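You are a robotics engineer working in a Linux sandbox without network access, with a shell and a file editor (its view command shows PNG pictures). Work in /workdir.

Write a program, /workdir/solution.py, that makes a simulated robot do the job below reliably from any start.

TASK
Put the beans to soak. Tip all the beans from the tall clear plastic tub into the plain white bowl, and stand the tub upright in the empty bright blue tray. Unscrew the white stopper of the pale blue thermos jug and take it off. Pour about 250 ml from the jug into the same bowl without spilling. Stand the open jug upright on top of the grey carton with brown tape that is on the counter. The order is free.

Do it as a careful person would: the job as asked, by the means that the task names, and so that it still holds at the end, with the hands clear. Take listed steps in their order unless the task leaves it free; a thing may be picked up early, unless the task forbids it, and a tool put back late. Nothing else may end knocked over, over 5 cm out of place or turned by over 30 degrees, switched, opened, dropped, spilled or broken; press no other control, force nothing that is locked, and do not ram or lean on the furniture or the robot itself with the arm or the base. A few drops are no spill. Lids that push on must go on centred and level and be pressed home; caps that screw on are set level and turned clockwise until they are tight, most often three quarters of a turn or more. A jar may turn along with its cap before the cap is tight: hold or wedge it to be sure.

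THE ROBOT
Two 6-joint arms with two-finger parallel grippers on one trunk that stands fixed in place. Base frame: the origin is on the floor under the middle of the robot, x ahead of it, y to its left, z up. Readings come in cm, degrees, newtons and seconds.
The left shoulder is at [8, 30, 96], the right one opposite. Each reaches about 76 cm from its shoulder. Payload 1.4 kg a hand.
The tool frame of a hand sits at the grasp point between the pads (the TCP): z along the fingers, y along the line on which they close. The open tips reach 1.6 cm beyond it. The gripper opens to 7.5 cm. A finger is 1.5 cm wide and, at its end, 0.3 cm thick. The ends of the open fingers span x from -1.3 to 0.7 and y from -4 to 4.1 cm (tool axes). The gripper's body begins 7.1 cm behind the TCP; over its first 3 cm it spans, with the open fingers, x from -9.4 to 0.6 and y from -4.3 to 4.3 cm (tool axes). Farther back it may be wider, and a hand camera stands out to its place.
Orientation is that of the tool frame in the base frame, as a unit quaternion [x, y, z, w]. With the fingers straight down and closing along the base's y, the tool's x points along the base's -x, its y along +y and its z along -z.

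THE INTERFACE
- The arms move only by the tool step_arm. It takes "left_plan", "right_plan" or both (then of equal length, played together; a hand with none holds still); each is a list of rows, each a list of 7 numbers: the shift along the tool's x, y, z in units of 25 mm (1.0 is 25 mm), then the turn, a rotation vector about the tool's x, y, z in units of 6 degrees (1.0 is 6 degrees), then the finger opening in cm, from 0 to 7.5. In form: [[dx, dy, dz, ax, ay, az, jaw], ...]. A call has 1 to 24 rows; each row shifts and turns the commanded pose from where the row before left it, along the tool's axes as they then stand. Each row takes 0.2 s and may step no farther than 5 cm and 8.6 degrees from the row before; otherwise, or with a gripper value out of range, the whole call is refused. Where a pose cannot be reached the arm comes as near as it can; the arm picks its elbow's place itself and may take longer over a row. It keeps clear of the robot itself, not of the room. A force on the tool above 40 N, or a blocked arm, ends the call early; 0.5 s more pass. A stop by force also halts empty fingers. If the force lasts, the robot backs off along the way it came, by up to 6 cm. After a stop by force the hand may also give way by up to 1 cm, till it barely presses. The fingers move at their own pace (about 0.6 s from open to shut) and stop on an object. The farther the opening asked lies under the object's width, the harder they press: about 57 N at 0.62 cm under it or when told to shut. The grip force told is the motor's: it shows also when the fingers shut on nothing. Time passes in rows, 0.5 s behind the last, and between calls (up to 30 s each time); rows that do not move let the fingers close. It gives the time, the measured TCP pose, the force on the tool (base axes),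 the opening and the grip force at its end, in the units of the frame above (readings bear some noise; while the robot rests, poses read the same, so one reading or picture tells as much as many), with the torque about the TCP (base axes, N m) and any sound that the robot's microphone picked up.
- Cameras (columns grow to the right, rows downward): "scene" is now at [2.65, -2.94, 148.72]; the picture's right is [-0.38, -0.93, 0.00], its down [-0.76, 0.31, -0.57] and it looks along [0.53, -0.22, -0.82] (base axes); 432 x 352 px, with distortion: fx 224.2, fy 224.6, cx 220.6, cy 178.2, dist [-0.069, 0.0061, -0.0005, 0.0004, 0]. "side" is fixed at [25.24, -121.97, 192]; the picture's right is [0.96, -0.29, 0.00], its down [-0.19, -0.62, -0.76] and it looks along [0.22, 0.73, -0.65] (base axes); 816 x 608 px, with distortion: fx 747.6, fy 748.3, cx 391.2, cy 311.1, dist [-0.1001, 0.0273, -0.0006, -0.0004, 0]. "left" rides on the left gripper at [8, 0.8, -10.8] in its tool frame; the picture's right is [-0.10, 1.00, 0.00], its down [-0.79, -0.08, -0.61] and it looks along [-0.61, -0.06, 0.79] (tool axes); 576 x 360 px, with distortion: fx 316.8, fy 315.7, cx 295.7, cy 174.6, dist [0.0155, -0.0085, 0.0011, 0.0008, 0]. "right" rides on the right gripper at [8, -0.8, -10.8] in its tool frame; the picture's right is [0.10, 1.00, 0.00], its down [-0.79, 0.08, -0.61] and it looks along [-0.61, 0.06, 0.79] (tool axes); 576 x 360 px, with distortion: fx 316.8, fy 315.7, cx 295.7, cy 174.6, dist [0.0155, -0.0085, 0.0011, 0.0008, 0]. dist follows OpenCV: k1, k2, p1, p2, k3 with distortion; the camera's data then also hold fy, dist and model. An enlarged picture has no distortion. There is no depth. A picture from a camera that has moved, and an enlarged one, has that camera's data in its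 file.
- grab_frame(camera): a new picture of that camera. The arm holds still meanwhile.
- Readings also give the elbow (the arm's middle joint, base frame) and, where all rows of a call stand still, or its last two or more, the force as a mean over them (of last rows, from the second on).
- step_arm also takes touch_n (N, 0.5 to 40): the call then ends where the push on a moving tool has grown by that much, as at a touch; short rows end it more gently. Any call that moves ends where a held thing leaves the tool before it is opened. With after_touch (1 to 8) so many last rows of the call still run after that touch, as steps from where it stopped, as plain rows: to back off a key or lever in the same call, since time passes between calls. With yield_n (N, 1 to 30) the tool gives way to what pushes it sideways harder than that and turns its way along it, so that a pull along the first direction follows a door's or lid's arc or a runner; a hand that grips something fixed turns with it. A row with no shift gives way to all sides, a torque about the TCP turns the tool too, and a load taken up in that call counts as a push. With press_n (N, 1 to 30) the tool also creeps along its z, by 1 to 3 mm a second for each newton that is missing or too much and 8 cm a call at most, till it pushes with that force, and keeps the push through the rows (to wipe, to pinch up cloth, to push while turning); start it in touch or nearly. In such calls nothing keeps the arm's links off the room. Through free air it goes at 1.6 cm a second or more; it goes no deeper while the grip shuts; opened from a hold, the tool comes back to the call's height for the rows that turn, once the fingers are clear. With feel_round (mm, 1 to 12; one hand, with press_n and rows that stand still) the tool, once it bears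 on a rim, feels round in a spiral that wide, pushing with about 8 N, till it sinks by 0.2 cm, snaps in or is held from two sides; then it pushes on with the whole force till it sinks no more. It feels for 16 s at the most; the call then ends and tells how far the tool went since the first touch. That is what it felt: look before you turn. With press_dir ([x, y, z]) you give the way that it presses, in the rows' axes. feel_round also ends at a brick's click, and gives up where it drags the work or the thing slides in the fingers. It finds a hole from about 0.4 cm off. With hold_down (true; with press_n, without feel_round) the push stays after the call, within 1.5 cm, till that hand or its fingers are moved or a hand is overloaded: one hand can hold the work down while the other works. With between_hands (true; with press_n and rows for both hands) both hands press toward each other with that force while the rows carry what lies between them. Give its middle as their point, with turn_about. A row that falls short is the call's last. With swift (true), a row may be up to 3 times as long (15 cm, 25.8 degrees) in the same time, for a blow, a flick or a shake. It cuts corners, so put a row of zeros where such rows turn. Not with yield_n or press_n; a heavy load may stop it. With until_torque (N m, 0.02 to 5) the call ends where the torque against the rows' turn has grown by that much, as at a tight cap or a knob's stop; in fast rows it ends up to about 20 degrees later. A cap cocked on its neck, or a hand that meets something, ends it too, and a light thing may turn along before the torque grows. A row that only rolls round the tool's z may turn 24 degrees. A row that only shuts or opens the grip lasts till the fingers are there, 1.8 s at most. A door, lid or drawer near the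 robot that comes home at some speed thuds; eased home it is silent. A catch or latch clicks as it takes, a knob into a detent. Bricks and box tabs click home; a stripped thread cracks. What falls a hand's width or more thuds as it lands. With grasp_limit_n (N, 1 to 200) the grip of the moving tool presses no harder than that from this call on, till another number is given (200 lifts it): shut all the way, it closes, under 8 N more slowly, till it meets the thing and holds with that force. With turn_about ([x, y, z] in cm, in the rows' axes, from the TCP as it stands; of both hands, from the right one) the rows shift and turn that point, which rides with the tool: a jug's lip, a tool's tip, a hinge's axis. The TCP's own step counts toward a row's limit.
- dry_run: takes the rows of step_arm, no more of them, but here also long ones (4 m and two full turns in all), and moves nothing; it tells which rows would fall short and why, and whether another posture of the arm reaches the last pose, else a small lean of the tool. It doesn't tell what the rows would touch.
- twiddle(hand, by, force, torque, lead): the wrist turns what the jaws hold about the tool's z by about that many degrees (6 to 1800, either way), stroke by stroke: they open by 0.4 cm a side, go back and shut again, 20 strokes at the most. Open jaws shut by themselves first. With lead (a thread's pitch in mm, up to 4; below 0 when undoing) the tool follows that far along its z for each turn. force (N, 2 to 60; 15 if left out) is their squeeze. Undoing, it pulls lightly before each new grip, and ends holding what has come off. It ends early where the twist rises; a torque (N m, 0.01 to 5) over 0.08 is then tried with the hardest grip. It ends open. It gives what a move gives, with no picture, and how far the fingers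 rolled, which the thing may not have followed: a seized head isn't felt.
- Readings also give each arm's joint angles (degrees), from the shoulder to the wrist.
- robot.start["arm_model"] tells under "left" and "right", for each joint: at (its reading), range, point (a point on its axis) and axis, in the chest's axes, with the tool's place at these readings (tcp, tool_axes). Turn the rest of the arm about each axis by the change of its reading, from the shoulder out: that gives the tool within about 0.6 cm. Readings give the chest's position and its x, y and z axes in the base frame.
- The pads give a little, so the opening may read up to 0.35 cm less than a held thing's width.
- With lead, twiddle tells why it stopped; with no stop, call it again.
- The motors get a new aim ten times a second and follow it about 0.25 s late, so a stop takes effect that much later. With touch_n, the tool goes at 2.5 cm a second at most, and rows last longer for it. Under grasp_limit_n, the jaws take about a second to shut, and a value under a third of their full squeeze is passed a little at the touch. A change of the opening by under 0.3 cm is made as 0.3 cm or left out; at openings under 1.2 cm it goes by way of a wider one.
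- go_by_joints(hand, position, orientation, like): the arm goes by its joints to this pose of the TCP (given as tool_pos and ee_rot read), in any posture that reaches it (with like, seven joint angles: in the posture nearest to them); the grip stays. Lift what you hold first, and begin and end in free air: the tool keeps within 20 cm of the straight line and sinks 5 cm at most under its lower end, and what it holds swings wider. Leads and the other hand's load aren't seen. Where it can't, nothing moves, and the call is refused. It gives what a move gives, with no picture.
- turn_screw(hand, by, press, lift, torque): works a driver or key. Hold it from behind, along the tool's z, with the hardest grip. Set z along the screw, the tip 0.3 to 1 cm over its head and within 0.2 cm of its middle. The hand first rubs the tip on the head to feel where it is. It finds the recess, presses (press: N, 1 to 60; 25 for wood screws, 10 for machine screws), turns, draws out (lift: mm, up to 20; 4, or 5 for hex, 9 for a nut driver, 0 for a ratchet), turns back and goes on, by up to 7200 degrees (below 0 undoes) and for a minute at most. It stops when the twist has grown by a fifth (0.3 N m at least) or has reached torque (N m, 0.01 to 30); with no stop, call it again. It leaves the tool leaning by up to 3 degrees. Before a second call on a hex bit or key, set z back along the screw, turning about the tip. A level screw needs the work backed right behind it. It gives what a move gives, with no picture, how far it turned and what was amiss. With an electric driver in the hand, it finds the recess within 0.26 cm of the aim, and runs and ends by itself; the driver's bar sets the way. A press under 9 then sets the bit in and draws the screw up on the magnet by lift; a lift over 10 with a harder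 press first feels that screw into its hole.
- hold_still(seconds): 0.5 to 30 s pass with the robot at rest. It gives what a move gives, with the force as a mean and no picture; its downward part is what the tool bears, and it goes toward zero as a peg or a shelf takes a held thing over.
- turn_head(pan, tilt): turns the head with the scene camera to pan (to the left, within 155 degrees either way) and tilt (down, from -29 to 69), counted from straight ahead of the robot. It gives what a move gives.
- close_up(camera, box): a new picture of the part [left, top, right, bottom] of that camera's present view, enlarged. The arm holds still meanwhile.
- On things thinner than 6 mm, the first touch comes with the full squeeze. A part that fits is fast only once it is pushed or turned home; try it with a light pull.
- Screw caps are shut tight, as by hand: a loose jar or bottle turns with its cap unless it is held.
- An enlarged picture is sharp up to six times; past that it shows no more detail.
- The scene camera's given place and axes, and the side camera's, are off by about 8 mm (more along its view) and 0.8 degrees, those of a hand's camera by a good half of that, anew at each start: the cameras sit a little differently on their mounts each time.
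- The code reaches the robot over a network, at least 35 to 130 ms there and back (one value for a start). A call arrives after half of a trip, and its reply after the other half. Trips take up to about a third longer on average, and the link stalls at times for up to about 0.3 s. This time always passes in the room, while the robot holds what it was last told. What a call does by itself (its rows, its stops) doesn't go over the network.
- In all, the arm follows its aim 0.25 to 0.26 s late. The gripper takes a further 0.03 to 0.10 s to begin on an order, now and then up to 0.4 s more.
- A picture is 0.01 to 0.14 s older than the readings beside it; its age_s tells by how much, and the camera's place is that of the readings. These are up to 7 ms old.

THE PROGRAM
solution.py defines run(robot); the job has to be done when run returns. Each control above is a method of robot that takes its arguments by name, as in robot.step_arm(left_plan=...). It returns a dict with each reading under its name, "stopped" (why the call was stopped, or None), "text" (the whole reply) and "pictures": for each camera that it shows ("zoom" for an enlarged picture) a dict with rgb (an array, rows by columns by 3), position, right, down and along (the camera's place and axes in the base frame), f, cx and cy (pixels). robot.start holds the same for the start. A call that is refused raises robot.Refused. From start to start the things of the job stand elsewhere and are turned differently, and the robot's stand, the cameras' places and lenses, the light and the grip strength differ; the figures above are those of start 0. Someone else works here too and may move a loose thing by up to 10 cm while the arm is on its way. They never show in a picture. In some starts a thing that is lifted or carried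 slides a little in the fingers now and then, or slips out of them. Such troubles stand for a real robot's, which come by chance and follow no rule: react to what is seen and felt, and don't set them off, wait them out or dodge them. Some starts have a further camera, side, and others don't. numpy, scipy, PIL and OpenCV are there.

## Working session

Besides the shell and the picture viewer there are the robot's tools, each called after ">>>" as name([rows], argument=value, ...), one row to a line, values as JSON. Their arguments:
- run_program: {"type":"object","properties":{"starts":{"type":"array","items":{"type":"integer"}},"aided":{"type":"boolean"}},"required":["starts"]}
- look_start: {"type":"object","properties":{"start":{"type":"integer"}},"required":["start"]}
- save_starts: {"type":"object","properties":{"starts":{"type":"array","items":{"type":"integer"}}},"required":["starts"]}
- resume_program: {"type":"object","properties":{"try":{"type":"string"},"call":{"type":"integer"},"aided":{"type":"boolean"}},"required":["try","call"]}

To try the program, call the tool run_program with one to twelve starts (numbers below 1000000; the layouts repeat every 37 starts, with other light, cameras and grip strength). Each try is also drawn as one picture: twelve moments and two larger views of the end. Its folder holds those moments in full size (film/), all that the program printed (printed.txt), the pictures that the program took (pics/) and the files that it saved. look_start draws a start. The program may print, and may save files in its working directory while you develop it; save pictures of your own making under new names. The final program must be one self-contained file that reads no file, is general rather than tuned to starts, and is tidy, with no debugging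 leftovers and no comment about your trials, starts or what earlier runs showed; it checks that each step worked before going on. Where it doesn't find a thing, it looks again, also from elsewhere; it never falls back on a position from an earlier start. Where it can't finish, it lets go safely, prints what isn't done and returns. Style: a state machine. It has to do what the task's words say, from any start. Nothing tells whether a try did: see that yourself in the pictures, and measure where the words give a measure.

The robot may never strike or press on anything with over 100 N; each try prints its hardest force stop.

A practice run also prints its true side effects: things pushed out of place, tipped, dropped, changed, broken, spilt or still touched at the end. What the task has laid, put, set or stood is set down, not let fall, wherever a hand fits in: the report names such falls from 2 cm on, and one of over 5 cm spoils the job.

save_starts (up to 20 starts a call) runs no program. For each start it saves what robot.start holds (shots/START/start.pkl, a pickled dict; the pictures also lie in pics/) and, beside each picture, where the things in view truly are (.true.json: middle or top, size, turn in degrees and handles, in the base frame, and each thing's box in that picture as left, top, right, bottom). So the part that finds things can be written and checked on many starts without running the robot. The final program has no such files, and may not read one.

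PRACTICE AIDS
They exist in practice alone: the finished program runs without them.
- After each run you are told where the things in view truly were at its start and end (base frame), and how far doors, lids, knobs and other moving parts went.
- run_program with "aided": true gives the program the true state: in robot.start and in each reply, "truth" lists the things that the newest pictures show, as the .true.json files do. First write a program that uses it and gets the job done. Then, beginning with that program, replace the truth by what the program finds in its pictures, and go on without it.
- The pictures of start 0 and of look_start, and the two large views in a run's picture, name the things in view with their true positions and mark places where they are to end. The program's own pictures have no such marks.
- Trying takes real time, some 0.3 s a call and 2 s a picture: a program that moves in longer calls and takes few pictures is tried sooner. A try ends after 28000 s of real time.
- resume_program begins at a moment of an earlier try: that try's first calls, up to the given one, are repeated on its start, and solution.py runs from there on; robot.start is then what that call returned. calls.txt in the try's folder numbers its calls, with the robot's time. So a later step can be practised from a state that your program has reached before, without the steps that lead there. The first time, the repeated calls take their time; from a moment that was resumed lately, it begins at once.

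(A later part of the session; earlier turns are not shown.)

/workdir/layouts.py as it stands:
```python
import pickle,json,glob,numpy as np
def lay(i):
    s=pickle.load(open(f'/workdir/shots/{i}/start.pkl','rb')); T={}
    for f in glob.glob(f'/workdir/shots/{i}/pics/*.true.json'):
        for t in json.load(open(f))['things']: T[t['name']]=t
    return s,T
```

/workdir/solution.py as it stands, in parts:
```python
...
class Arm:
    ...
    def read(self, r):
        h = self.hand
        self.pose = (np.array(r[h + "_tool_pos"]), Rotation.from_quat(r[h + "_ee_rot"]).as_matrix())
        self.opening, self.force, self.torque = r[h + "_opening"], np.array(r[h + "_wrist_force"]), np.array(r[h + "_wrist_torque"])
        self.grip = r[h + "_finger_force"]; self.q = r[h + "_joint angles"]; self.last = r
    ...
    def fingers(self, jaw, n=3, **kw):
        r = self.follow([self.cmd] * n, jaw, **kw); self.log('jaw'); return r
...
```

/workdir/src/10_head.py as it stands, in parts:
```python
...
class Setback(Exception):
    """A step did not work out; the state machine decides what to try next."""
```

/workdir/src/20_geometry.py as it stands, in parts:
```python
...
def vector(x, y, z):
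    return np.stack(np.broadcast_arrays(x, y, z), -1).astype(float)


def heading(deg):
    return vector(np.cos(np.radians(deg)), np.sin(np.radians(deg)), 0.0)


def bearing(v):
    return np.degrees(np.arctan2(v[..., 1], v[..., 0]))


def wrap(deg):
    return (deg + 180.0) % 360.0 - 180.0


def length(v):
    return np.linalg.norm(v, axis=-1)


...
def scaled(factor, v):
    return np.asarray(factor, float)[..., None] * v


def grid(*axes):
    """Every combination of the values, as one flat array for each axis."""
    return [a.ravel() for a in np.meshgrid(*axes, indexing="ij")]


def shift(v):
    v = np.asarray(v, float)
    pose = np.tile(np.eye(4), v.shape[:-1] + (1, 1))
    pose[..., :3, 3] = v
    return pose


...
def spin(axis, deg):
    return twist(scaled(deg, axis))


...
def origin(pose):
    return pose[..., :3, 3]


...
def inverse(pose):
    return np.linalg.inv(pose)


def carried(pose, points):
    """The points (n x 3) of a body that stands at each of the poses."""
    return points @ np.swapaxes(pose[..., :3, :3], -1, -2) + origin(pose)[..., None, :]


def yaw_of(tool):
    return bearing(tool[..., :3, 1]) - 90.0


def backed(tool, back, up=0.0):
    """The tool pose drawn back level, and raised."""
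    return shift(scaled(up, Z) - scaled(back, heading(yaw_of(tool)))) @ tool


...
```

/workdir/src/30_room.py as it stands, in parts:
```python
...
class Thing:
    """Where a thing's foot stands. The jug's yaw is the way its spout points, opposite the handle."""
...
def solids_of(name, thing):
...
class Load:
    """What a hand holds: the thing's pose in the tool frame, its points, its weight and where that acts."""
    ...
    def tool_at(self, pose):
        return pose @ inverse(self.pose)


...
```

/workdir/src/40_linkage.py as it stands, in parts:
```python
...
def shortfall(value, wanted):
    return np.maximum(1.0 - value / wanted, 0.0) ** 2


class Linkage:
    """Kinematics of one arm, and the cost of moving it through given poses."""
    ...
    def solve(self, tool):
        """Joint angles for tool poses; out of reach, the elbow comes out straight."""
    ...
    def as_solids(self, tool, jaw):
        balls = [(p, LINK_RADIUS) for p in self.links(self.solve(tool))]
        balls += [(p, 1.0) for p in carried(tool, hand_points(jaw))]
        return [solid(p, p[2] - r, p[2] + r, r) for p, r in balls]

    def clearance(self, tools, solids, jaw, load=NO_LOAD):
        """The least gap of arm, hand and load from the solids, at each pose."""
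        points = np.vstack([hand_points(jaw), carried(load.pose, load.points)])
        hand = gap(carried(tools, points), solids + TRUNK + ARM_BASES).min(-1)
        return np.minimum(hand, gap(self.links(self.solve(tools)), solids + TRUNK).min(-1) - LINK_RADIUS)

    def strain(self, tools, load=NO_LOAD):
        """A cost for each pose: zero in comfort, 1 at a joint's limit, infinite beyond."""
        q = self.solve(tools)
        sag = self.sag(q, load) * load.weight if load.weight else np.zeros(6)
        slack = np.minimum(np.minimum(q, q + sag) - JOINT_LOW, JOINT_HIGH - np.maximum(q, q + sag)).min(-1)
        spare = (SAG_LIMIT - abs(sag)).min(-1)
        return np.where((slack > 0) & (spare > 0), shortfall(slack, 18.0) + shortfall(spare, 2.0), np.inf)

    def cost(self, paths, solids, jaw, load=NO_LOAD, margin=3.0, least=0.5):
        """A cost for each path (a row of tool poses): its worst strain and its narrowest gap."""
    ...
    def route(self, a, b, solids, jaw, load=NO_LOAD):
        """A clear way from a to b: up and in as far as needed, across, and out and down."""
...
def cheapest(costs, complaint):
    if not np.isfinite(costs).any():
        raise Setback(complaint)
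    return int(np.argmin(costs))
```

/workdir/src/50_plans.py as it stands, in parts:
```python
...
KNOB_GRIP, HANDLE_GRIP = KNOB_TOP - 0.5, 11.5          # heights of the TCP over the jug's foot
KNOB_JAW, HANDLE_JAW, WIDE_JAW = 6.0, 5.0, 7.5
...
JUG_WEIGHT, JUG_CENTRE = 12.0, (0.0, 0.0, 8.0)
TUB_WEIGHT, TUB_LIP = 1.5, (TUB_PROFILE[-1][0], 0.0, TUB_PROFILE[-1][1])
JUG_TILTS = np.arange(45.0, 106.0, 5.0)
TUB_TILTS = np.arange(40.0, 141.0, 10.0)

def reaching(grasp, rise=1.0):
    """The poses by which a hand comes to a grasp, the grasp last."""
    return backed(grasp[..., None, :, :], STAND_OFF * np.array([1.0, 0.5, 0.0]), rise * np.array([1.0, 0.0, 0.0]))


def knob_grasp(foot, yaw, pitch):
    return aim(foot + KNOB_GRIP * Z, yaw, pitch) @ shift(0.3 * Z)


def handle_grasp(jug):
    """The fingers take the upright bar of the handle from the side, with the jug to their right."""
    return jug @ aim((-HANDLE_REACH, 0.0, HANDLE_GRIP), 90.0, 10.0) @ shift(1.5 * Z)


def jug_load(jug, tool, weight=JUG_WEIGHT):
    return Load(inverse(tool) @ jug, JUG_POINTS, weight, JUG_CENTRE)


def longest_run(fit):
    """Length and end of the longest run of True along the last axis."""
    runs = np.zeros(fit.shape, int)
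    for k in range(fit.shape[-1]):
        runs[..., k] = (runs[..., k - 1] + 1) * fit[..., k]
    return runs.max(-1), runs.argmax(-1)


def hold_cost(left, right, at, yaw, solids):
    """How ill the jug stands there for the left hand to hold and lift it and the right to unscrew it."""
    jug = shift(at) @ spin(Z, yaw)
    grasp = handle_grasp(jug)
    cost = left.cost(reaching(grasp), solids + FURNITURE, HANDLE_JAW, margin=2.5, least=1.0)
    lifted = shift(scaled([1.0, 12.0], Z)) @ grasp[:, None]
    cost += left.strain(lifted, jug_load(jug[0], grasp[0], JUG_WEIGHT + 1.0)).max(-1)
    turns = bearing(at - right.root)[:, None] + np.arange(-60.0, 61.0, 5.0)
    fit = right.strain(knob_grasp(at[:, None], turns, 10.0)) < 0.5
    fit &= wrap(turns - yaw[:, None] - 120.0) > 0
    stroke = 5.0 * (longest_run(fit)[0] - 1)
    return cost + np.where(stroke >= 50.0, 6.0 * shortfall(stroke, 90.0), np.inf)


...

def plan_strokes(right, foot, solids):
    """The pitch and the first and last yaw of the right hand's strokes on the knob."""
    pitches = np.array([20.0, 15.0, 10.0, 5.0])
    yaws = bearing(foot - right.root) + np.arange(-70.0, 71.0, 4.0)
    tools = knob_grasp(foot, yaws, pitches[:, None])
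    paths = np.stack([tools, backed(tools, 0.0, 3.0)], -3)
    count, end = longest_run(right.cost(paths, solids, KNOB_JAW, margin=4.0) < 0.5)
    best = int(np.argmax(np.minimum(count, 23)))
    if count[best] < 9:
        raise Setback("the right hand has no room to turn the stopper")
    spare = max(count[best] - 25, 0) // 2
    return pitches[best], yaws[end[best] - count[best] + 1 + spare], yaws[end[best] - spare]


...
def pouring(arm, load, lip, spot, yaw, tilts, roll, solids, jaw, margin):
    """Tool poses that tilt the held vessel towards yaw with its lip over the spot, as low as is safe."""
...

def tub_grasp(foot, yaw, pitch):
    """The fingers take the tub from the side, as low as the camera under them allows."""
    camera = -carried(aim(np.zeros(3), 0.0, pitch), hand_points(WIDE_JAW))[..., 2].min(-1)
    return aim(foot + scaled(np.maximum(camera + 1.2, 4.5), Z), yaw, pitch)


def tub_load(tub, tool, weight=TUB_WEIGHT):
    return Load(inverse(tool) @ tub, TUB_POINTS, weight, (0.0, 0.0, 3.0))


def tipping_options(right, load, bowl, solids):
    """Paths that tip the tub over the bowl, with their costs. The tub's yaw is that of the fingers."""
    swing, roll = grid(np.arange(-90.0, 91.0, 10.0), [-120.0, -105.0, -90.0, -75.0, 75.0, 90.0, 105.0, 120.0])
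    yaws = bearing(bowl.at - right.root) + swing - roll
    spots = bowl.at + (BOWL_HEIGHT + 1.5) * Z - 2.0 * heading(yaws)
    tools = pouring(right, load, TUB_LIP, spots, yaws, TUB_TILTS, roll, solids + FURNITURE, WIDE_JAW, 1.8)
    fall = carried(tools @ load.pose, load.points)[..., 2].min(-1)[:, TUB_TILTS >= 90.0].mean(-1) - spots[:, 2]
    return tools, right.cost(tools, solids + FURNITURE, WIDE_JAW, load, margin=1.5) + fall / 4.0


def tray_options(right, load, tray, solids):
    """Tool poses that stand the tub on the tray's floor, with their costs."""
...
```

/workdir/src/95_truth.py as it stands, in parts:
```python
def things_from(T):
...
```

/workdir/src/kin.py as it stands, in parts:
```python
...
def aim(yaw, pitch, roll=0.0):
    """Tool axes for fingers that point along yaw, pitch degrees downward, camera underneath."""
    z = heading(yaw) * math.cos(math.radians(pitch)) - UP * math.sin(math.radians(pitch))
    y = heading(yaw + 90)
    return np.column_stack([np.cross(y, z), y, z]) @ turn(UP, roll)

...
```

```bash
cd /workdir; cat > t_tub.py <<'E'
import time,sys
exec(''.join(open(f'src/{n}.py').read() for n in ['10_head','20_geometry','30_room','40_linkage','50_plans','95_truth']))
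from layouts import lay
np.set_printoptions(precision=1,suppress=True,linewidth=200)
L,R=Linkage('left'),Linkage('right')
for i in map(int,sys.argv[1:]):
    s,T=lay(i); th=things_from(T); del th['jug']
    S=lambda *skip:[x for n,t in th.items() if n not in skip for x in solids_of(n,t)]
    tub=th['tub']
    for pitch in (22.,27,32,45):
        grasps = tub_grasp(tub.at, bearing(tub.at - R.root) + np.arange(-90.0, 91.0, 7.5), pitch)
        paths = np.concatenate([reaching(grasps, 2.0), backed(grasps, 0.0, 6.0)[:, None]], 1)
        costs = R.cost(paths, S('tub'), WIDE_JAW, margin=4.0, least=1.0)
        load = tub_load(shift(tub.at), tub_grasp(tub.at, 0.0, pitch))
        a,b=tipping_options(R,load,th['bowl'],S('tub'))
        st=R.strain(a,load); n=np.isfinite(st).cumprod(-1).sum(-1); k=np.argmax(n)
        print(i,pitch,'grasp %.1f'%costs.min(),'tip',b.min(),TUB_TILTS[n.max()-1],R.solve(a[k,n.max()-1]),origin(a[k,n.max()-1]),'tray %.1f'%tray_options(R,load,th['tray'],S('tub'))[1].min())
for i in (0,8,32,34,36):
    s,T=lay(i); th=things_from(T); print(th['bowl'].at,th['tub'].at,th['tray'].at); j=th['jug']; ld=jug_load(j.pose,handle_grasp(j.pose),13.)
    yaws = np.arange(-120.0, -29.0, 10.0)
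    spots = th['bowl'].at + (BOWL_HEIGHT + 4.0) * Z - 2.5 * heading(yaws)
    tools = pouring(L, ld, JUG_LIP, spots, yaws, JUG_TILTS, 0.0, S('jug') + FURNITURE, 2.0, 3.0)
    q=L.solve(tools)
    for y,qq,t in zip(yaws,q,tools): print(y,qq[0],(L.sag(qq,ld)*13)[0],qq[9],(L.sag(qq,ld)*13)[9],''.join('x.'[int(v)] for v in np.isfinite(L.strain(t,ld))))
    if i==8: break
E
python t_tub.py 1 2 16 21
```

```text
1 22.0 grasp 0.0 tip inf 120.0 [  26.4   26.9  118.5  -47.7  171.2 -115.6] [ 48.5 -27.9 103.9] tray inf
1 27 grasp 0.0 tip inf 110.0 [ 17.7  14.8 138.2 -58.7 125.8 117.1] [ 54.2 -21.4 102.7] tray inf
1 32 grasp 0.0 tip inf 120.0 [ 21.2  24.9 130.6 -73.  144.7 116.9] [ 55.3 -22.9 104.8] tray inf
1 45 grasp 0.0 tip inf 120.0 [ 16.2  26.9 134.2 -85.4 128.  112.5] [ 55.4 -22.9 105.7] tray inf
2 22.0 grasp 0.0 tip inf 120.0 [  28.1   12.9  135.9  -42.5  175.8 -106.9] [ 40.7 -30.6 103.9] tray 0.3
2 27 grasp 0.0 tip inf 110.0 [ 18.3   0.2 155.9 -61.6 129.3 117.5] [ 46.7 -24.4 102.7] tray 0.4
2 32 grasp 0.0 tip inf 110.0 [ 19.8   6.6 151.4 -65.8 136.4 116.3] [ 48.3 -24.6 103. ] tray 1.6
2 45 grasp 0.0 tip inf 110.0 [ 16.1  11.3 152.1 -78.7 130.7 111.1] [ 48.9 -25.6 103.8] tray inf
16 22.0 grasp 0.1 tip inf 120.0 [  41.9   22.6  124.7  -48.3  172.5 -114.2] [ 44.3 -18.4 103.9] tray inf
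16 27 grasp 0.0 tip inf 110.0 [ 33.   10.4 144.2 -60.2 126.7 117.2] [ 48.2 -10.7 102.7] tray inf
16 32 grasp 0.0 tip inf 110.0 [ 34.4  15.7 139.3 -63.  133.7 116.1] [ 49.8 -10.4 103. ] tray inf
16 45 grasp 0.0 tip inf 110.0 [ 31.3  19.5 139.6 -74.3 128.7 111.3] [ 50.6 -11.2 103.8] tray inf
21 22.0 grasp 0.0 tip 1.8090901946880957 140.0 [ 54.8  54.3  86.6 -79.1 142.7 114.7] [ 49.9  13.5 107.6] tray inf
21 27 grasp 0.0 tip 1.574135311533622 140.0 [ 53.8  56.5  84.4 -81.7 137.3 113. ] [ 50.1  14.3 108. ] tray inf
21 32 grasp 0.0 tip inf 130.0 [ 50.6  52.5  90.4 -75.7 118.9 113.9] [ 50.   16.5 107.2] tray inf
21 45 grasp 0.0 tip inf 130.0 [ 46.6  55.2  87.7 -80.8 103.4 113.7] [ 50.   16.6 108.2] tray inf
[ 48.4 -33.1  85. ] [ 39.2 -58.2  85. ] [ 86.9 -23.8  85. ]
-120.0 [ 46.3  59.6  28.7   9.3 113.2 -42.4] [  0.   -6.3  -4.2 -13.1   0.3   1.6] [ 55.   69.9  13.8   6.4 125.  -90. ] [ 0.  -6.  -3.7 -9.8 -0.  -4.9] ...xxxxxxxxxx
-110.0 [ 49.9  50.1  46.3   2.4 126.7 -40.2] [  0.   -6.1  -4.2 -12.4   0.6   1.6] [ 57.7  69.9  13.8   6.3 137.7 -90. ] [ 0.  -5.6 -3.3 -7.5  0.  -4.9] ......xxxxxxx
-100.0 [ 53.9  46.7  51.6   2.8 140.5 -36.8] [  0.   -5.8  -4.  -11.2   1.1   1.6] [ 60.3  70.1  13.8   6.1 150.3 -90. ] [ 0.  -5.3 -3.  -5.2  0.  -4.9] ......xxxxxxx
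-90.0 [ 58.1  47.5  48.6  10.3 154.3 -30.5] [ 0.  -5.6 -3.7 -9.5  2.   1.6] [ 62.7  70.6  13.8   5.7 162.7 -90. ] [ 0.  -5.  -2.6 -2.8  0.  -4.9] .....xxxxxxxx
-80.0 [ 62.2  63.4  13.8  46.4 167.2 -12.5] [ 0.  -5.3 -3.1 -7.   4.5  1.6] [ 64.8  71.2  13.8   5.1 174.8 -90. ] [ 0.  -4.6 -2.3 -0.6  0.  -4.9] xxxxxxxxxxxxx
-70.0 [ 65.8  65.6  13.8 122.7 172.4  66.8] [ 0.  -4.3 -2.1  0.6  8.1  1.6] [  66.4   75.5   13.8 -179.2  173.6   90. ] [ 0.  -3.1 -0.7 10.6  0.  -4.9] xxxxxxxxxxxxx
-60.0 [ 68.7  70.8  13.8 161.  162.7 111.1] [ 0.  -3.8 -1.5  5.   3.6  1.6] [  67.5   75.9   13.8 -179.7  162.5   90. ] [ 0.  -2.8 -0.4 12.2  0.  -4.9] xxxxxxxxxxxxx
-50.0 [ 70.9  72.7  13.8 168.8 151.2 121.6] [ 0.  -3.5 -1.2  7.1  2.1  1.6] [ 68.2  76.4  13.8 179.8 151.8  90. ] [ 0.  -2.6 -0.3 13.5  0.  -4.9] xxxxxxxxxxxxx
-40.0 [ 72.4  73.9  13.8 171.3 140.  126.1] [ 0.  -3.3 -0.9  8.8  1.5  1.6] [ 68.5  76.9  13.8 179.4 141.5  90. ] [ 0.  -2.5 -0.1 14.5  0.  -4.9] xxxxxxxxxxxxx
-30.0 [ 73.2  74.9  13.8 172.2 129.4 128.7] [ 0.  -3.1 -0.7 10.2  1.1  1.6] [ 68.4  77.3  13.8 178.9 131.6  90. ] [ 0.  -2.4 -0.  15.1  0.  -4.9] xxxxxxxxxxxxx
[ 46.3 -31.1  85. ] [ 41.6 -70.   85. ] [ 79. -39.  85.]
-120.0 [ 46.5  48.   42.9   6.8 113.4 -42.4] [  0.   -6.1  -4.3 -13.1   0.3   1.6] [ 55.6  59.8  32.   -1.9 125.6 -90. ] [ 0.  -5.9 -3.8 -9.7 -0.  -4.9] ...........xx
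-110.0 [ 50.2  40.5  62.9  -4.6 127.  -40.1] [  0.   -5.8  -4.2 -12.4   0.6   1.6] [ 58.4  60.5  30.8  -1.3 138.4 -90. ] [ 0.  -5.5 -3.4 -7.4 -0.  -4.9] ..........xxx
-100.0 [ 54.5  38.   66.4  -3.1 141.1 -36.6] [  0.   -5.5  -4.  -11.1   1.1   1.6] [ 61.2  69.1  13.8   7.1 151.2 -90. ] [ 0.  -5.2 -2.9 -5.   0.  -4.9] .........xxxx
-90.0 [ 58.9  38.6  63.8   4.5 155.1 -30. ] [ 0.  -5.3 -3.8 -9.4  2.1  1.6] [ 63.7  69.6  13.8   6.6 163.7 -90. ] [ 0.  -4.9 -2.6 -2.6  0.  -4.9] ........xxxxx
-80.0 [ 63.2  46.5  45.2  34.6 168.   -9.8] [ 0.  -5.1 -3.3 -6.7  4.9  1.6] [ 65.7  70.3  13.8   6.  175.7 -90. ] [ 0.  -4.6 -2.3 -0.4  0.  -4.9] ....xxxxxxxxx
-70.0 [ 66.9  65.3  13.8 130.6 171.9  74.5] [ 0.  -4.2 -1.9  1.3  7.6  1.6] [  67.4   74.9   13.8 -178.7  172.6   90. ] [ 0.  -3.  -0.7 10.7  0.  -4.9] xxxxxxxxxxxxx
-60.0 [ 70.   70.3  13.8 163.1 161.6 112.8] [ 0.  -3.7 -1.4  5.3  3.4  1.6] [  68.5   75.4   13.8 -179.2  161.5   90. ] [ 0.  -2.8 -0.4 12.4  0.  -4.9] xxxxxxxxxxxxx
-50.0 [ 72.2  72.1  13.8 169.9 149.9 122.2] [ 0.  -3.5 -1.1  7.3  2.   1.6] [  69.2   76.    13.8 -179.7  150.8   90. ] [ 0.  -2.6 -0.2 13.6 -0.  -4.9] xxxxxxxxxxxxx
-40.0 [ 73.7  73.4  13.8 172.1 138.7 126.5] [ 0.  -3.3 -0.9  9.   1.4  1.6] [ 69.5  76.5  13.8 179.8 140.5  90. ] [ 0.  -2.5 -0.1 14.6  0.  -4.9] xxxxxxxxxxxxx
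-30.0 [ 74.4  74.4  13.8 172.9 128.2 129. ] [ 0.  -3.1 -0.7 10.3  1.   1.6] [ 69.3  76.9  13.8 179.3 130.7  90. ] [ 0.  -2.4 -0.  15.2  0.  -4.9] xxxxxxxxxxxxx
```

```bash
cd /workdir; cat > t_tub2.py <<'E'
import time,sys
exec(''.join(open(f'src/{n}.py').read() for n in ['10_head','20_geometry','30_room','40_linkage','50_plans','95_truth']))
from layouts import lay
np.set_printoptions(precision=1,suppress=True,linewidth=200)
L,R=Linkage('left'),Linkage('right')
s,T=lay(2); print([j['range'] for j in s['arm_model']['right']['joints']] if 'joints' in s['arm_model']['right'] else s['arm_model']['right'])
for i in (2,1,16):
  s,T=lay(i); th=things_from(T); del th['jug']
  S=lambda *skip:[x for n,t in th.items() if n not in skip for x in solids_of(n,t)]
  tub=th['tub']; bowl=th['bowl']
  for pitch in (22.,30.):
    load = tub_load(shift(tub.at), tub_grasp(tub.at, 0.0, pitch))
    yaws,roll=grid(np.arange(-180,180,10.),np.arange(-180,180,10.))
    spots = bowl.at + (BOWL_HEIGHT + 1.5) * Z - 2.0 * heading(yaws)
    for tilt in (120.,130.,140.):
        tools = pouring(R, load, TUB_LIP, spots, yaws, np.array([tilt]), roll, S('tub') + FURNITURE, WIDE_JAW, 1.8)[:,0]
        st=R.strain(tools,load); fall=carried(tools @ load.pose, load.points)[..., 2].min(-1)-spots[:,2]
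        ok=np.isfinite(st); o=np.argsort(st+fall/4)[:3]
        print(i,pitch,tilt,ok.sum(),[f'y{yaws[k]:.0f} r{roll[k]:.0f} st{st[k]:.1f} f{fall[k]:.1f} q{R.solve(tools[k])[3:]}' for k in o if ok[k]])
  for pitch in (14.,18.,22.):
    load = tub_load(shift(tub.at), tub_grasp(tub.at, 0.0, pitch))
    tray=th['tray']; at=np.array([79.,-25,85.3]) if i==1 else np.array([75.5,-8,85.3])
    t=load.tool_at(shift(at)@spin(Z,bearing(at-R.root)))
    print(pitch,origin(t),R.solve(t),R.solve(backed(t,0,9.5)),R.clearance(t,S('tub'),7.5),R.clearance(t,FURNITURE,7.5))
E
python t_tub2.py
```

```text
{'at': [-36.19, 1.36, 0.0, 90.71, 87.51, 90.45, -36.02], 'range': [[-148.0, 173.0], [-88.0, 118.0], [0.0, 0.0], [2.0, 175.0], [-88.0, 88.0], [2.0, 178.0], [-118.0, 118.0]], 'point': [[6.0, -30.0, -4.09], [7.62, -31.18, 0.0], [7.62, -31.18, 0.0], [8.12, -31.55, 26.39], [28.06, -46.14, 31.5], [31.29, -48.5, 24.13], [28.1, -46.21, 20.57]], 'axis': [[0.0, 0.0, 1.0], [0.5905, 0.807, 0.0], [0.0, 0.0, 0.0], [0.5905, 0.807, 0.0], [0.5905, 0.807, 0.0], [-0.807, 0.5905, -0.0073], [0.0012, -0.0106, -0.9999]], 'slides': [False, False, False, False, False, False, False], 'tcp': [23.72, -46.33, 7.47], 'tool_axes': [[-1.0, 0.0031, -0.0013], [0.0031, 0.9999, -0.0106], [0.0012, -0.0106, -0.9999]]}
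2 22.0 120.0 94 ['y110 r0 st0.0 f0.3 q[ 66.4 141.9 -84.4]', 'y-110 r0 st0.0 f0.3 q[55.8 38.1 95.6]', 'y110 r-10 st0.0 f0.3 q[ 48.  142.1 -92.5]']
2 22.0 130.0 59 ['y110 r0 st0.0 f0.3 q[ 68.9 151.3 -76.5]', 'y120 r0 st0.0 f0.3 q[ 47.1 151.8 -97.3]', 'y-110 r0 st0.0 f0.3 q[54.  28.  90.7]']
2 22.0 140.0 36 ['y-110 r0 st0.0 f1.7 q[57.9 18.1 83.6]', 'y120 r0 st0.0 f1.7 q[ 47.1 162.  -93.6]', 'y-100 r10 st0.0 f2.3 q[60.2 17.6 75.8]']
2 30.0 120.0 72 ['y110 r0 st0.0 f0.3 q[ 62.3 150.  -86.5]', 'y-100 r0 st0.0 f0.3 q[68.4 30.3 80.5]', 'y110 r-10 st0.0 f0.3 q[ 41.2 149.7 -96.6]']
2 30.0 130.0 36 ['y110 r0 st0.0 f0.3 q[ 66.8 159.5 -77.2]', 'y-110 r0 st0.0 f0.3 q[45.1 20.1 97.1]', 'y100 r-10 st0.0 f0.7 q[ 70.3 159.9 -66.2]']
2 30.0 140.0 13 ['y120 r0 st0.3 f1.4 q[  26.6  169.4 -109.6]', 'y-110 r0 st0.4 f1.4 q[46.4 10.  92.3]', 'y120 r10 st0.4 f1.9 q[ 81.1 169.2 -67.6]']
14.0 [75.5 -8.  94.5] [17.6 63.6 47.2 -6.8 90.  -0. ] [17.6 69.5 13.8 20.7 90.  -0. ] 0.25266284 1.5
18.0 [75.5 -8.  93.6] [17.6 66.7 39.9  1.4 90.   0. ] [17.6 69.3 13.8 25.  90.   0. ] 0.69635767 1.5
22.0 [75.5 -8.  92.6] [17.6 72.1 28.1 11.8 90.   0. ] [17.6 69.1 13.8 29.1 90.   0. ] 0.815214 1.5
1 22.0 120.0 76 ['y-100 r0 st0.0 f0.3 q[69.7 38.  90.2]', 'y110 r-10 st0.0 f0.3 q[ 53.4 142.  -93.6]', 'y-90 r10 st0.0 f0.3 q[66.6 37.1 81.8]']
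1 22.0 130.0 49 ['y-100 r0 st0.0 f0.3 q[69.7 28.1 85. ]', 'y120 r0 st0.0 f0.3 q[  51.4  151.6 -100.1]', 'y-90 r10 st0.0 f0.6 q[69.4 27.4 77.1]']
1 22.0 140.0 28 ['y120 r0 st0.0 f1.7 q[ 48.3 161.8 -99.3]', 'y-100 r0 st0.1 f1.7 q[76.3 18.5 76.8]', 'y-100 r10 st0.0 f2.3 q[ 38.6  18.3 101.2]']
1 30.0 120.0 56 ['y-100 r0 st0.0 f0.3 q[64.2 30.  93.1]', 'y110 r-10 st0.0 f0.3 q[ 47.  149.6 -97.2]', 'y-90 r10 st0.0 f0.3 q[64.  29.3 82.8]']
1 30.0 130.0 31 ['y-100 r0 st0.0 f0.3 q[64.6 20.  88. ]', 'y110 r0 st0.1 f0.3 q[ 75.1 159.7 -79.6]', 'y110 r-10 st0.0 f0.7 q[ 42.3 159.9 -98.2]']
1 30.0 140.0 13 ['y-100 r0 st0.4 f1.4 q[74.3 10.3 77.1]', 'y110 r-10 st0.4 f1.9 q[  33.5  169.9 -104.1]', 'y-110 r-10 st0.4 f1.9 q[67.   9.6 89.9]']
14.0 [ 79.  -25.   94.5] [ 3.9 64.7 45.1 -5.8 90.  -0. ] [ 3.9 69.6 13.8 20.6 90.  -0. ] 2.497019 1.5
18.0 [ 79.  -25.   93.6] [ 3.9 68.1 37.1  2.8 90.  -0. ] [ 3.9 69.4 13.8 24.9 90.  -0. ] 1.8770001 1.5
22.0 [ 79.  -25.   92.6] [ 3.9 75.1 22.  14.9 90.  -0. ] [ 3.9 69.2 13.8 29.  90.  -0. ] 1.2904505 1.5
16 22.0 120.0 85 ['y130 r0 st0.0 f0.3 q[ 63.  142.  -93.1]', 'y-90 r0 st0.0 f0.3 q[60.5 38.1 95.5]', 'y-80 r10 st0.0 f0.3 q[57.4 37.4 87.2]']
16 22.0 130.0 51 ['y130 r0 st0.0 f0.3 q[ 61.9 152.  -88.4]', 'y-90 r0 st0.0 f0.3 q[58.3 28.  91.5]', 'y120 r-10 st0.0 f0.6 q[ 61.5 152.7 -80.5]']
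16 22.0 140.0 28 ['y130 r0 st0.0 f1.7 q[ 66.7 161.8 -81.3]', 'y-90 r0 st0.0 f1.7 q[61.2 18.  85.9]', 'y120 r-10 st0.0 f2.3 q[ 69.2 162.3 -73.4]']
16 30.0 120.0 65 ['y130 r0 st0.0 f0.3 q[ 56.5 149.8 -96.8]', 'y-90 r0 st0.0 f0.3 q[53.2 30.4 99.7]', 'y-80 r10 st0.0 f0.3 q[52.8 29.6 89.6]']
16 30.0 130.0 36 ['y-90 r0 st0.0 f0.3 q[49.9 20.1 97.3]', 'y130 r0 st0.0 f0.3 q[ 54.9 160.  -93. ]', 'y-80 r10 st0.0 f0.7 q[53.2 19.4 86.7]']
16 30.0 140.0 12 ['y-90 r0 st0.4 f1.4 q[49.5 10.  94.4]', 'y130 r0 st0.4 f1.4 q[ 59.5 170.  -86. ]', 'y-100 r-10 st0.4 f1.9 q[ 41.2   9.7 108.3]']
14.0 [75.5 -8.  94.5] [17.6 63.6 47.2 -6.8 90.  -0. ] [17.6 69.5 13.8 20.7 90.  -0. ] 2.3976212 1.5
18.0 [75.5 -8.  93.6] [17.6 66.7 39.9  1.4 90.  -0. ] [17.6 69.3 13.8 25.  90.  -0. ] 1.7278671 1.5
22.0 [75.5 -8.  92.6] [17.6 72.1 28.1 11.8 90.   0. ] [17.6 69.1 13.8 29.1 90.   0. ] 1.0204697 1.5
```

```bash
cd /workdir; python - <<'E'
s=open('src/50_plans.py').read()
a=s.index('def handle_grasp'); b=s.index('def jug_load')
s=s[:a]+'''def handle_grasp(holder, jug):
    """The fingers take the upright bar of the handle from the side, with the jug towards the other arm."""
    return jug @ aim((-HANDLE_REACH, 0.0, HANDLE_GRIP), 90.0 * holder.side, 10.0) @ shift(1.5 * Z)


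'''+s[b:]
a=s.index('def hold_cost'); b=s.index('def plan_strokes')
s=s[:a]+'''def hold_cost(holder, turner, at, yaw, solids):
    """How ill the jug stands there for one hand to hold and lift it, and for the other to unscrew it."""
    jug = shift(at) @ spin(Z, yaw)
    grasp = handle_grasp(holder, jug)
    cost = holder.cost(reaching(grasp), solids + FURNITURE, HANDLE_JAW, margin=3.0, least=1.0)
    lifted = shift(scaled([1.0, 12.0], Z)) @ grasp[:, None]
    cost += holder.strain(lifted, jug_load(jug[0], grasp[0], JUG_WEIGHT + 1.0)).max(-1)
    turns = bearing(at - turner.root)[:, None] + np.arange(-60.0, 61.0, 5.0)
    fit = turner.strain(knob_grasp(at[:, None], turns, 10.0)) < 0.5
    fit &= wrap(holder.side * (turns - yaw[:, None]) - 120.0) > 0
    stroke = 5.0 * (longest_run(fit)[0] - 1)
    return cost + np.where(stroke >= 50.0, 6.0 * shortfall(stroke, 90.0), np.inf)


def plan_jug_move(holder, turner, jug, solids, bare):
    """A way to carry the jug by its knob towards a good stand: the grasp and the jug's poses."""
    x, y, swing = grid(np.arange(COUNTER_EDGE + 9.0, 60.0, 2.5), jug.at[1] + np.arange(-35.0, 36.0, 2.5),
                       np.arange(-110.0, -59.0, 12.5))
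    at = vector(x, y, COUNTER)
    yaw = bearing(at - holder.root) + holder.side * swing
    room = gap(carried(shift(at) @ spin(Z, yaw), JUG_POINTS), solids).min(-1)
    keep = (room > 2.5) & bare(at, 7.5)
    at, yaw = at[keep], yaw[keep]
    cost = hold_cost(holder, turner, at, yaw, solids) + shortfall(room[keep], 6.0) + length(at - jug.at) / 60.0
    turn = wrap(yaw - jug.yaw)
    at, turn, cost = np.vstack([at, at]), np.append(turn, turn - 360.0 * np.sign(turn)), np.tile(cost, 2)
    moves = np.maximum(np.ceil(abs(turn) / 110.0), 1.0)
    cost += 0.6 * moves + abs(turn) / 400.0
    t = np.linspace(0.0, 1.0, 11)
    hung = Load(np.eye(4), NO_LOAD.points, JUG_WEIGHT + 1.0)
    yaws, pitches = grid(bearing(jug.at - holder.root) + np.arange(-90.0, 91.0, 7.5), [20.0, 30.0])
    grasps = knob_grasp(jug.at, yaws, pitches)
    taking = holder.cost(reaching(grasps), solids + solids_of("jug", jug)[3:], KNOB_JAW)
    for k in np.argsort(cost)[:min(400, np.isfinite(cost).sum())]:
        for lead in (1.0, 2.0):
            feet = jug.at + scaled(np.minimum(lead * t, 1.0), at[k] - jug.at) + 1.5 * Z
            path = shift(feet) @ spin(Z, jug.yaw + turn[k] / moves[k] * t ** lead)
            rest = shift(feet[-1]) @ spin(Z, jug.yaw + turn[k] * np.linspace(1.0 / moves[k], 1.0, 11))
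            room = gap(carried(np.concatenate([path, rest]), JUG_POINTS), solids).min(-1)
            if room.min() < min(2.5, room[0] - 0.3):
                continue
            tools = path @ (inverse(jug.pose) @ grasps)[:, None]
            costs = taking + holder.cost(tools, solids, KNOB_JAW, hung) + holder.strain(backed(tools[:, -1], 5.0, 2.0))
            if costs.min() < 1.5:
                return grasps[np.argmin(costs)], path
    raise Setback("found no way to turn the jug's handle towards a hand")


'''+s[b:]
a=s.index('def plan_strokes'); b=s.index('def tub_grasp')
s=s[:a]+'''def plan_strokes(turner, foot, solids):
    """The pitch and the first and last yaw of the strokes on the knob."""
    pitches = np.array([20.0, 15.0, 10.0])
    yaws = bearing(foot - turner.root) + np.arange(-70.0, 71.0, 4.0)
    tools = knob_grasp(foot, yaws, pitches[:, None])
    paths = np.stack([tools, backed(tools, 0.0, 2.0)], -3)
    count, end = longest_run(turner.cost(paths, solids, KNOB_JAW, margin=4.0) < 0.5)
    best = int(np.argmax(np.minimum(count, 21)))
    if count[best] < 9:
        raise Setback("there is no room to turn the stopper")
    spare = max(count[best] - 23, 0) // 2
    return pitches[best], yaws[end[best] - count[best] + 1 + spare], yaws[end[best] - spare]


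def plan_stopper_place(turner, load, solids, bare):
    """The tool pose that stands the stopper on a bare part of the counter, away from the work."""
    x, y, swing = grid(np.arange(COUNTER_EDGE + 7.0, 56.0, 4.0), turner.root[1] + np.arange(-40.0, 41.0, 4.0),
                       [-30.0, 0.0, 30.0])
    at = vector(x, y, COUNTER)
    room = gap(at + Z, solids)
    keep = (room > 6.0) & bare(at, 5.0)
    at, room = at[keep], room[keep]
    tools = aim(at, bearing(at - turner.root) + swing[keep], 33.0)
    lowest = carried(tools @ load.pose, load.points)[..., 2].min(-1)
    tools = shift(scaled(COUNTER - lowest, Z)) @ tools
    paths = backed(tools[:, None], np.array([0.0, 0.0, 4.0]), np.array([0.0, 8.0, 4.0]))
    costs = turner.cost(paths, solids, KNOB_JAW, load, margin=5.0) + 2.0 * shortfall(room, 22.0)
    return tools[cheapest(costs + abs(at[:, 1] - turner.root[1]) / 200.0, "found no place for the stopper")]


def pouring(arm, load, lip, spot, yaw, roll, tilts, solids, jaw, margin):
    """Paths that tilt the held vessel towards each yaw with its lip over the spot, as low as is safe."""
    vessel = (shift(spot[:, None]) @ spin(Z, yaw[:, None]) @ spin(Y, tilts) @ shift(np.negative(lip))
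              @ spin(Z, roll[:, None]))
    tools = load.tool_at(vessel)
    hopeful = np.isfinite(arm.strain(tools[:, -1]))
    for _ in range(5):
        tools[hopeful, :, 2, 3] += np.maximum(margin - arm.clearance(tools[hopeful], solids, jaw, load), 0.0)
    return tools


def pour_options(holder, load, bowl, solids, eye):
    """Tool poses for the jug at each of JUG_TILTS, with costs; the head camera has to see into the bowl."""
    yaws = holder.side * np.arange(-180.0, -19.0, 5.0)
    spots = bowl.at + (BOWL_HEIGHT + 4.0) * Z - 2.5 * heading(yaws)
    tools = pouring(holder, load, JUG_LIP, spots, yaws, 0.0 * yaws, JUG_TILTS, solids + FURNITURE, 2.0, 3.0)
    hidden = shortfall(abs(wrap(yaws + 180.0 - bearing(eye - bowl.at))), 100.0)
    fall = carried(tools @ load.pose, np.array([JUG_LIP]))[:, JUG_TILTS >= 70.0, 0, 2].mean(-1) - spots[:, 2]
    return tools, holder.cost(tools, solids, 2.0, load) + 6.0 * hidden + fall / 5.0


def carton_options(holder, load, carton, solids):
    """Tool poses that stand the jug on the carton, with costs that favour its middle."""
    u, v, swing = grid(np.arange(-6.0, 6.1, 1.5), [-1.0, 0.0, 1.0], np.arange(-130.0, -29.0, 10.0))
    at = carried(carton.pose, vector(u, v, CARTON_SIZE[2]))
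    tools = load.tool_at(shift(at) @ spin(Z, bearing(at - holder.root) + holder.side * swing))
    return tools, (holder.strain(backed(tools[:, None], 0.0, np.array([0.0, 4.0])), load).max(-1)
                   + holder.cost(reaching(tools), solids + FURNITURE, HANDLE_JAW, margin=2.5)
                   + (u / 7.0) ** 2 + (v / 1.5) ** 2)


'''+s[b:]
a=s.index('def tipping_options')
s=s[:a]+'''def tipping_options(arm, load, bowl, solids):
    """Paths that tip the tub over the bowl, with their costs. The tub's yaw is that of the fingers."""
    swing, roll = grid(np.arange(-130.0, 131.0, 10.0), np.arange(-105.0, 106.0, 15.0))
    yaws = bearing(bowl.at - arm.root) + swing - roll
    spots = bowl.at + (BOWL_HEIGHT + 1.5) * Z - 1.5 * heading(yaws)
    tools = pouring(arm, load, TUB_LIP, spots, yaws, roll, TUB_TILTS, solids + FURNITURE, WIDE_JAW, 1.8)
    fall = carried(tools @ load.pose, load.points)[..., 2].min(-1)[:, TUB_TILTS >= 90.0].mean(-1) - spots[:, 2]
    return tools, arm.cost(tools, solids + FURNITURE, WIDE_JAW, load, margin=1.5) + fall / 4.0 + abs(roll) / 200.0


def tray_options(arm, load, tray, solids):
    """Paths from over the rim down to the tray's floor, with their costs. Leaning back adds reach."""
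    u, v, swing, lean = grid(np.linspace(-1.0, 1.0, 11), np.linspace(-1.0, 1.0, 15), [-15.0, 0.0, 15.0],
                             [0.0, 4.0, 8.0])
    half = np.divide(TRAY_FLOOR[:2], 2) - TUB_PROFILE[0][0]
    at = carried(tray.pose, vector(u * half[0], v * half[1], TRAY_FLOOR[2]))
    wall = np.minimum((1 - abs(u)) * half[0], (1 - abs(v)) * half[1])
    leans = lean[:, None] + np.array([16.0, 6.0, 0.0])
    feet = at[:, None] + scaled(np.array([9.5, 4.0, 0.0]) + leans / 18.0, Z)
    paths = load.tool_at(shift(feet) @ spin(Z, (bearing(at - arm.root) + swing)[:, None]) @ spin(Y, -leans))
    costs = arm.cost(paths, solids + FURNITURE, WIDE_JAW, margin=2.0, least=0.2)
    return paths, costs + 2.0 * shortfall(wall, 3.5) + (lean / 10.0) ** 2


def plan_tub_grasp(arms, tub, uses, solids):
    """The arm and the grasp that are best for taking the tub and for all its uses (option functions)."""
    options, totals = [], []
    for arm in arms:
        for pitch in (23.0, 27.0, 32.0):
            grasps = tub_grasp(tub.at, bearing(tub.at - arm.root) + np.arange(-90.0, 91.0, 7.5), pitch)
            paths = np.concatenate([reaching(grasps, 2.0), backed(grasps, 0.0, 6.0)[:, None]], 1)
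            costs = arm.cost(paths, solids, WIDE_JAW, margin=4.0, least=1.0)
            load = tub_load(shift(tub.at), tub_grasp(tub.at, 0.0, pitch))
            total = costs.min() + (32.0 - pitch) / 15.0
            for use in uses:
                total += use(arm, load)[1].min() if np.isfinite(total) else 0.0
            options.append((arm, grasps[np.argmin(costs)]))
            totals.append(total)
    return options[cheapest(totals, "found no grasp on the tub")]


'''
s=s.replace("JUG_TILTS = np.arange(45.0, 106.0, 5.0)","JUG_TILTS = np.arange(45.0, 101.0, 5.0)").replace("TUB_TILTS = np.arange(40.0, 141.0, 10.0)","TUB_TILTS = np.arange(35.0, 136.0, 10.0)")
open('src/50_plans.py','w').write(s)
E
cat > t_plan.py <<'E'
import time,sys
exec(''.join(open(f'src/{n}.py').read() for n in ['10_head','20_geometry','30_room','40_linkage','50_plans','95_truth']))
from layouts import lay
np.set_printoptions(precision=0,suppress=True)
L,R=Linkage('left'),Linkage('right')
free=lambda at,r: np.ones(len(at),bool)
eye=np.array([2.6,0,149.])
for i in map(int,sys.argv[1:]) if sys.argv[1:] else range(37):
    s,T=lay(i); th=things_from(T); t0=time.time()
    S=lambda *skip:[x for n,t in th.items() if n not in skip for x in solids_of(n,t)]
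    o=f'{i}: '
    try:
        cs=[]
        for A in (L,R):
            ld=jug_load(np.eye(4),handle_grasp(A,np.eye(4)),13.)
            cs.append(pour_options(A,ld,th['bowl'],S('jug'),eye)[1].min()+carton_options(A,replace(ld,weight=10.5),th['carton'],S('jug'))[1].min())
        o+='%.1f/%.1f '%tuple(cs); H,U=(L,R) if cs[0]<=cs[1]+.3 else (R,L); o+=H.hand[0]
        for k in range(5):
            j=th['jug']; c=hold_cost(H,U,j.at[None],np.array([j.yaw]),S('jug'))[0]
            if c<1.2: break
            g,path=plan_jug_move(H,U,j,S('jug'),free)
            th['jug']=Thing(np.array([*origin(path[-1])[:2],85]),bearing(path[-1][:3,0]))
        o+=f' m{k} c{c:.1f}'
        j=th['jug']; g=handle_grasp(H,j.pose)
        st=plan_strokes(U,j.at,S('jug')+solids_of('jug',j)[3:]+H.as_solids(g,2)); o+=' str %.0f %.0f'%(st[0],st[2]-st[1])
        kg=knob_grasp(j.at,0,st[0]); sl=Load(inverse(kg)@shift(j.at+22*Z),STOPPER_POINTS)
        sp=plan_stopper_place(U,sl,S()+H.as_solids(g,2),free); th['stopper']=Thing(np.array([*origin(sp)[:2],85])); o+=f' stop {origin(sp)[:2]}'
        ld=jug_load(j.pose,g,13.)
        a,b=pour_options(H,ld,th['bowl'],S('jug'),eye); p=a[cheapest(b,'pour')]; o+=' pour %.0f %.1f'%(bearing((p[0]@ld.pose)[:3,2]),b.min())
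        H.route(backed(g,0,3),backed(p[0],0,3),S('jug')+FURNITURE,2,ld)
        ld.weight=10.5
        a,b=carton_options(H,ld,th['carton'],S('jug')); c=a[cheapest(b,'carton')]; o+=f' cart {origin(inverse(th["carton"].pose)@c@ld.pose)[:2]}'
        H.route(backed(p[0],0,3),backed(c,0,4),S('jug')+FURNITURE,2,ld)
        jp=c@ld.pose; th['jug']=Thing(origin(jp),bearing(jp[:3,0]))
        A,g=plan_tub_grasp([R,L],th['tub'],[lambda A,l:tipping_options(A,l,th['bowl'],S('tub')),lambda A,l:tray_options(A,l,th['tray'],S('tub'))],S('tub'))
        ld=tub_load(shift(th['tub'].at)@spin(Z,yaw_of(g)),g)
        o+=' | '+A.hand[0]+' p%.0f sw%.0f'%(np.degrees(np.arcsin(-g[2,2])),yaw_of(g)-bearing(origin(g)-A.root))
        a,b=tipping_options(A,ld,th['bowl'],S('tub')); k=np.argmin(b); o+=' tip %.1f'%b[k]+f' {A.solve(a[k,0])[3:]}{A.solve(a[k,-1])[3:]}'
        A.route(backed(g,0,5),a[k,0],S('tub')+FURNITURE,7.5,ld)
        a2,b=tray_options(A,ld,th['tray'],S('tub')); k2=np.argmin(b); o+=' tray %.1f'%b[k2]
        A.route(a[k,0],a2[k2,0],S('tub')+FURNITURE,7.5,ld)
    except Setback as e: o+=' !!! '+str(e)
    print(o,'t%.0f'%(time.time()-t0))
E
python t_plan.py
```

```text
0: inf/0.7 r m2 c0.1 str 20 92 stop [39. 30.] pour 145 0.7 cart [ 0. -0.] | r p23 sw-30 tip 0.4 [ 62.  57. -80.][ 32. 162. -92.] tray 1.2 t1
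1: 0.9/2.5 l m0 c0.1 str 20 92 stop [ 35. -66.] pour -105 0.9 cart [-0.  0.] | r p23 sw-7 tip 0.4 [ 63.  58. -79.][ 30. 161. -95.] tray 1.8 t0
2: 0.6/inf l m0 c0.1 str 20 92 stop [ 55. -66.] pour -130 0.6 cart [0. 0.] | r p32 sw38 tip 0.6 [ 81. 115. 101.][74. 13. 59.] tray 0.2 t0
3: 0.6/inf l m1 c0.1 str 20 92 stop [ 35. -46.] pour -125 0.6 cart [-0. -0.] | r p23 sw23 tip 0.4 [ 62.  57. -82.][ 36. 163. -85.] tray 1.0 t0
4: 0.5/inf l m0 c0.1 str 20 92 stop [ 55. -62.] pour -125 0.5 cart [0. 0.] | r p27 sw-45 tip 0.5 [ 61. 119.  80.][28. 14. 93.] tray 0.1 t1
5: 0.8/inf l m1 c0.1 str 10 92 stop [ 55. -62.] pour -125 0.8 cart [-0.  0.] | r p27 sw-52 tip 0.5 [ 66. 118.  77.][ 21.  16. 104.] tray 0.1 t1
6: 1.0/inf l m1 c0.1 str 10 76 stop [ 35. -50.] pour -130 0.5 cart [5. 0.] | r p23 sw-8 tip 0.4 [ 62.  57. -81.][ 35. 162. -87.] tray 0.2 t1
7: 0.8/inf l m1 c0.1 str 20 92 stop [ 55. -70.] pour -120 0.6 cart [-3.  0.] | r p23 sw-38 tip 0.4 [ 63.  58. -79.][ 30. 161. -95.] tray 1.8 t1
8: inf/0.6 r m1 c0.1 str 20 92 stop [39. 30.] pour 70 0.6 cart [-1.  0.] | r p27 sw-60 tip 0.6 [ 61.  61. -80.][ 29. 166. -92.] tray 0.1 t1
9: 0.7/inf l m1 c0.1 str 15 92 stop [ 35. -58.] pour -105 0.7 cart [0. 0.] | r p27 sw-30 tip 0.5 [ 64. 118.  78.][ 22.  15. 102.] tray 0.3 t1
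10: 0.7/inf l m1 c0.1 str 20 92 stop [ 35. -62.] pour -105 0.7 cart [-0. -0.] | r p27 sw-30 tip 0.5 [ 62. 118.  79.][24. 15. 98.] tray 0.1 t1
11: 0.9/inf l m0 c0.1 str 10 92 stop [ 55. -62.] pour -125 0.9 cart [-0. -0.] | r p27 sw-60 tip 0.6 [ 70.  63. -76.][  21.  164. -107.] tray 1.5 t0
12: 0.6/2.0 l m1 c0.1 str 20 92 stop [ 55. -62.] pour -130 0.6 cart [ 0. -0.] | r p32 sw38 tip 0.6 [  80.   65. -102.][ 77. 167. -53.] tray 0.1 t1
13: 0.9/inf l m1 c0.1 str 15 92 stop [ 51. -62.] pour -115 0.7 cart [2. 0.] | r p27 sw-45 tip 0.5 [ 63.  62. -78.][ 23. 165. -99.] tray 0.1 t1
14: 0.5/inf l m2 c0.1 str 10 84 stop [ 55. -46.] pour -125 0.5 cart [0. 0.] | r p23 sw45 tip 0.4 [ 62. 123.  79.][31. 18. 93.] tray 0.5 t1
15: 0.6/inf l m2 c0.1 str 10 84 stop [ 35. -54.] pour -105 0.6 cart [0. 0.] | r p23 sw-37 tip 0.4 [ 66.  58. -78.][ 28. 161. -99.] tray 0.6 t1
16: 0.7/inf l m1 c0.1 str 10 84 stop [ 55. -46.] pour -130 0.5 cart [-3.  0.] | r p23 sw-45 tip 0.4 [ 62. 123.  80.][32. 18. 91.] tray 1.8 t1
17: 1.0/inf l m2 c0.1 str 15 84 stop [ 35. -66.] pour -115 0.8 cart [3. 0.] | r p27 sw-15 tip 0.5 [ 64. 118.  78.][ 22.  15. 101.] tray 1.0 t1
18: 0.5/inf l m1 c0.5 str 20 92 stop [ 55. -46.] pour -125 0.5 cart [ 0. -0.] | r p23 sw37 tip 0.4 [ 62. 123.  80.][31. 18. 92.] tray 1.2 t1
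19: 0.9/inf l m1 c0.1 str 15 84 stop [ 35. -58.] pour -100 0.9 cart [0. 0.] | r p23 sw-45 tip 0.5 [ 75.  59. -76.][  29.  160. -104.] tray 1.8 t0
20: 0.6/inf l m1 c0.1 str 10 76 stop [ 55. -38.] pour -105 0.6 cart [-0.  0.] | l p23 sw30 tip 0.4 [ 67.  58. -77.][  28.  161. -100.] tray 0.9 t1
21: 0.5/inf l m2 c0.1 str 10 76 stop [ 35. -38.] pour -100 0.5 cart [-0. -0.] | l p23 sw-7 tip 0.4 [ 65.  58. -78.][ 28. 161. -98.] tray 1.4 t1
22: 0.6/inf l m1 c0.1 str 15 84 stop [ 55. -66.] pour -125 0.6 cart [-0. -0.] | r p32 sw-15 tip 0.6 [ 81. 115. 101.][74. 13. 59.] tray 0.2 t1
23: 0.7/inf l m1 c0.1 str 10 76 stop [ 35. -46.] pour -110 0.7 cart [-0. -0.] | r p23 sw38 tip 0.4 [ 68. 122.  77.][ 28.  20. 100.] tray 2.2 t1
24: 0.5/inf l m2 c0.1 str 10 76 stop [ 35. -50.] pour -110 0.5 cart [-0.  0.] | r p23 sw-45 tip 0.4 [ 69.  58. -77.][  28.  160. -101.] tray 0.8 t1
25: 0.6/inf l m2 c0.1 str 15 84 stop [ 55. -70.] pour -115 0.6 cart [-0.  0.] | r p27 sw-52 tip 0.5 [ 65. 118.  77.][ 21.  16. 103.] tray 0.4 t1
26: 0.5/inf l m1 c0.1 str 10 84 stop [ 35. -50.] pour -115 0.5 cart [-0. -0.] | r p23 sw-45 tip 0.4 [ 69.  58. -77.][  28.  160. -101.] tray 1.4 t1
27: 0.6/2.8 l m2 c0.1 str 10 84 stop [ 35. -70.] pour -130 0.6 cart [0. 0.] | r p27 sw-7 tip 0.6 [ 61. 120.  83.][40. 13. 80.] tray 0.1 t1
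28: 0.6/inf l m1 c0.1 str 10 76 stop [ 35. -58.] pour -115 0.6 cart [ 0. -0.] | r p23 sw-37 tip 0.4 [ 63.  57. -79.][ 31. 162. -94.] tray 0.2 t1
29: 0.8/inf l m0 c0.4 str 15 84 stop [ 55. -62.] pour -115 0.6 cart [-3.  0.] | r p27 sw-45 tip 0.5 [ 62. 118.  79.][25. 15. 97.] tray 0.1 t1
30: 0.5/inf l m2 c0.1 str 15 92 stop [ 35. -54.] pour -130 0.5 cart [-0. -0.] | r p23 sw-8 tip 0.4 [ 62. 123.  79.][31. 18. 93.] tray 0.1 t1
31: 0.7/inf l m1 c0.1 str 15 84 stop [ 55. -66.] pour -125 0.5 cart [-2.  0.] | r p23 sw-52 tip 0.4 [ 64. 122.  78.][29. 19. 96.] tray 0.1 t1
32: inf/1.0 r m2 c0.1 str 20 92 stop [39. 30.] pour 50 0.8 cart [3. 0.] | r p23 sw-15 tip 0.4 [ 69. 122.  77.][ 28.  20. 101.] tray 2.8 t1
33: 0.5/inf l m2 c0.1 str 20 92 stop [ 55. -70.] pour -135 0.5 cart [0. 0.] | r p27 sw-30 tip 0.6 [ 61. 119.  81.][33. 14. 87.] tray 0.3 t1
34: inf/1.1 r m1 c0.1 str 20 92 stop [39. 30.] pour 65 0.6 cart [-5. -0.] | r p23 sw-22 tip 0.4 [ 64. 122.  78.][29. 19. 97.] tray 1.0 t1
35: 0.7/inf l m2 c0.1 str 10 92 stop [ 35. -42.] pour -120 0.5 cart [-3.  0.] | r p23 sw-23 tip 0.4 [ 64.  58. -78.][ 29. 161. -97.] tray 1.2 t1
36: 1.1/2.6 l m0 c0.1 str 10 92 stop [ 55. -70.] pour -120 1.1 cart [ 0. -0.] | r p27 sw-22 tip 0.5 [ 62. 118.  79.][25. 15. 97.] tray 0.1 t0
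```

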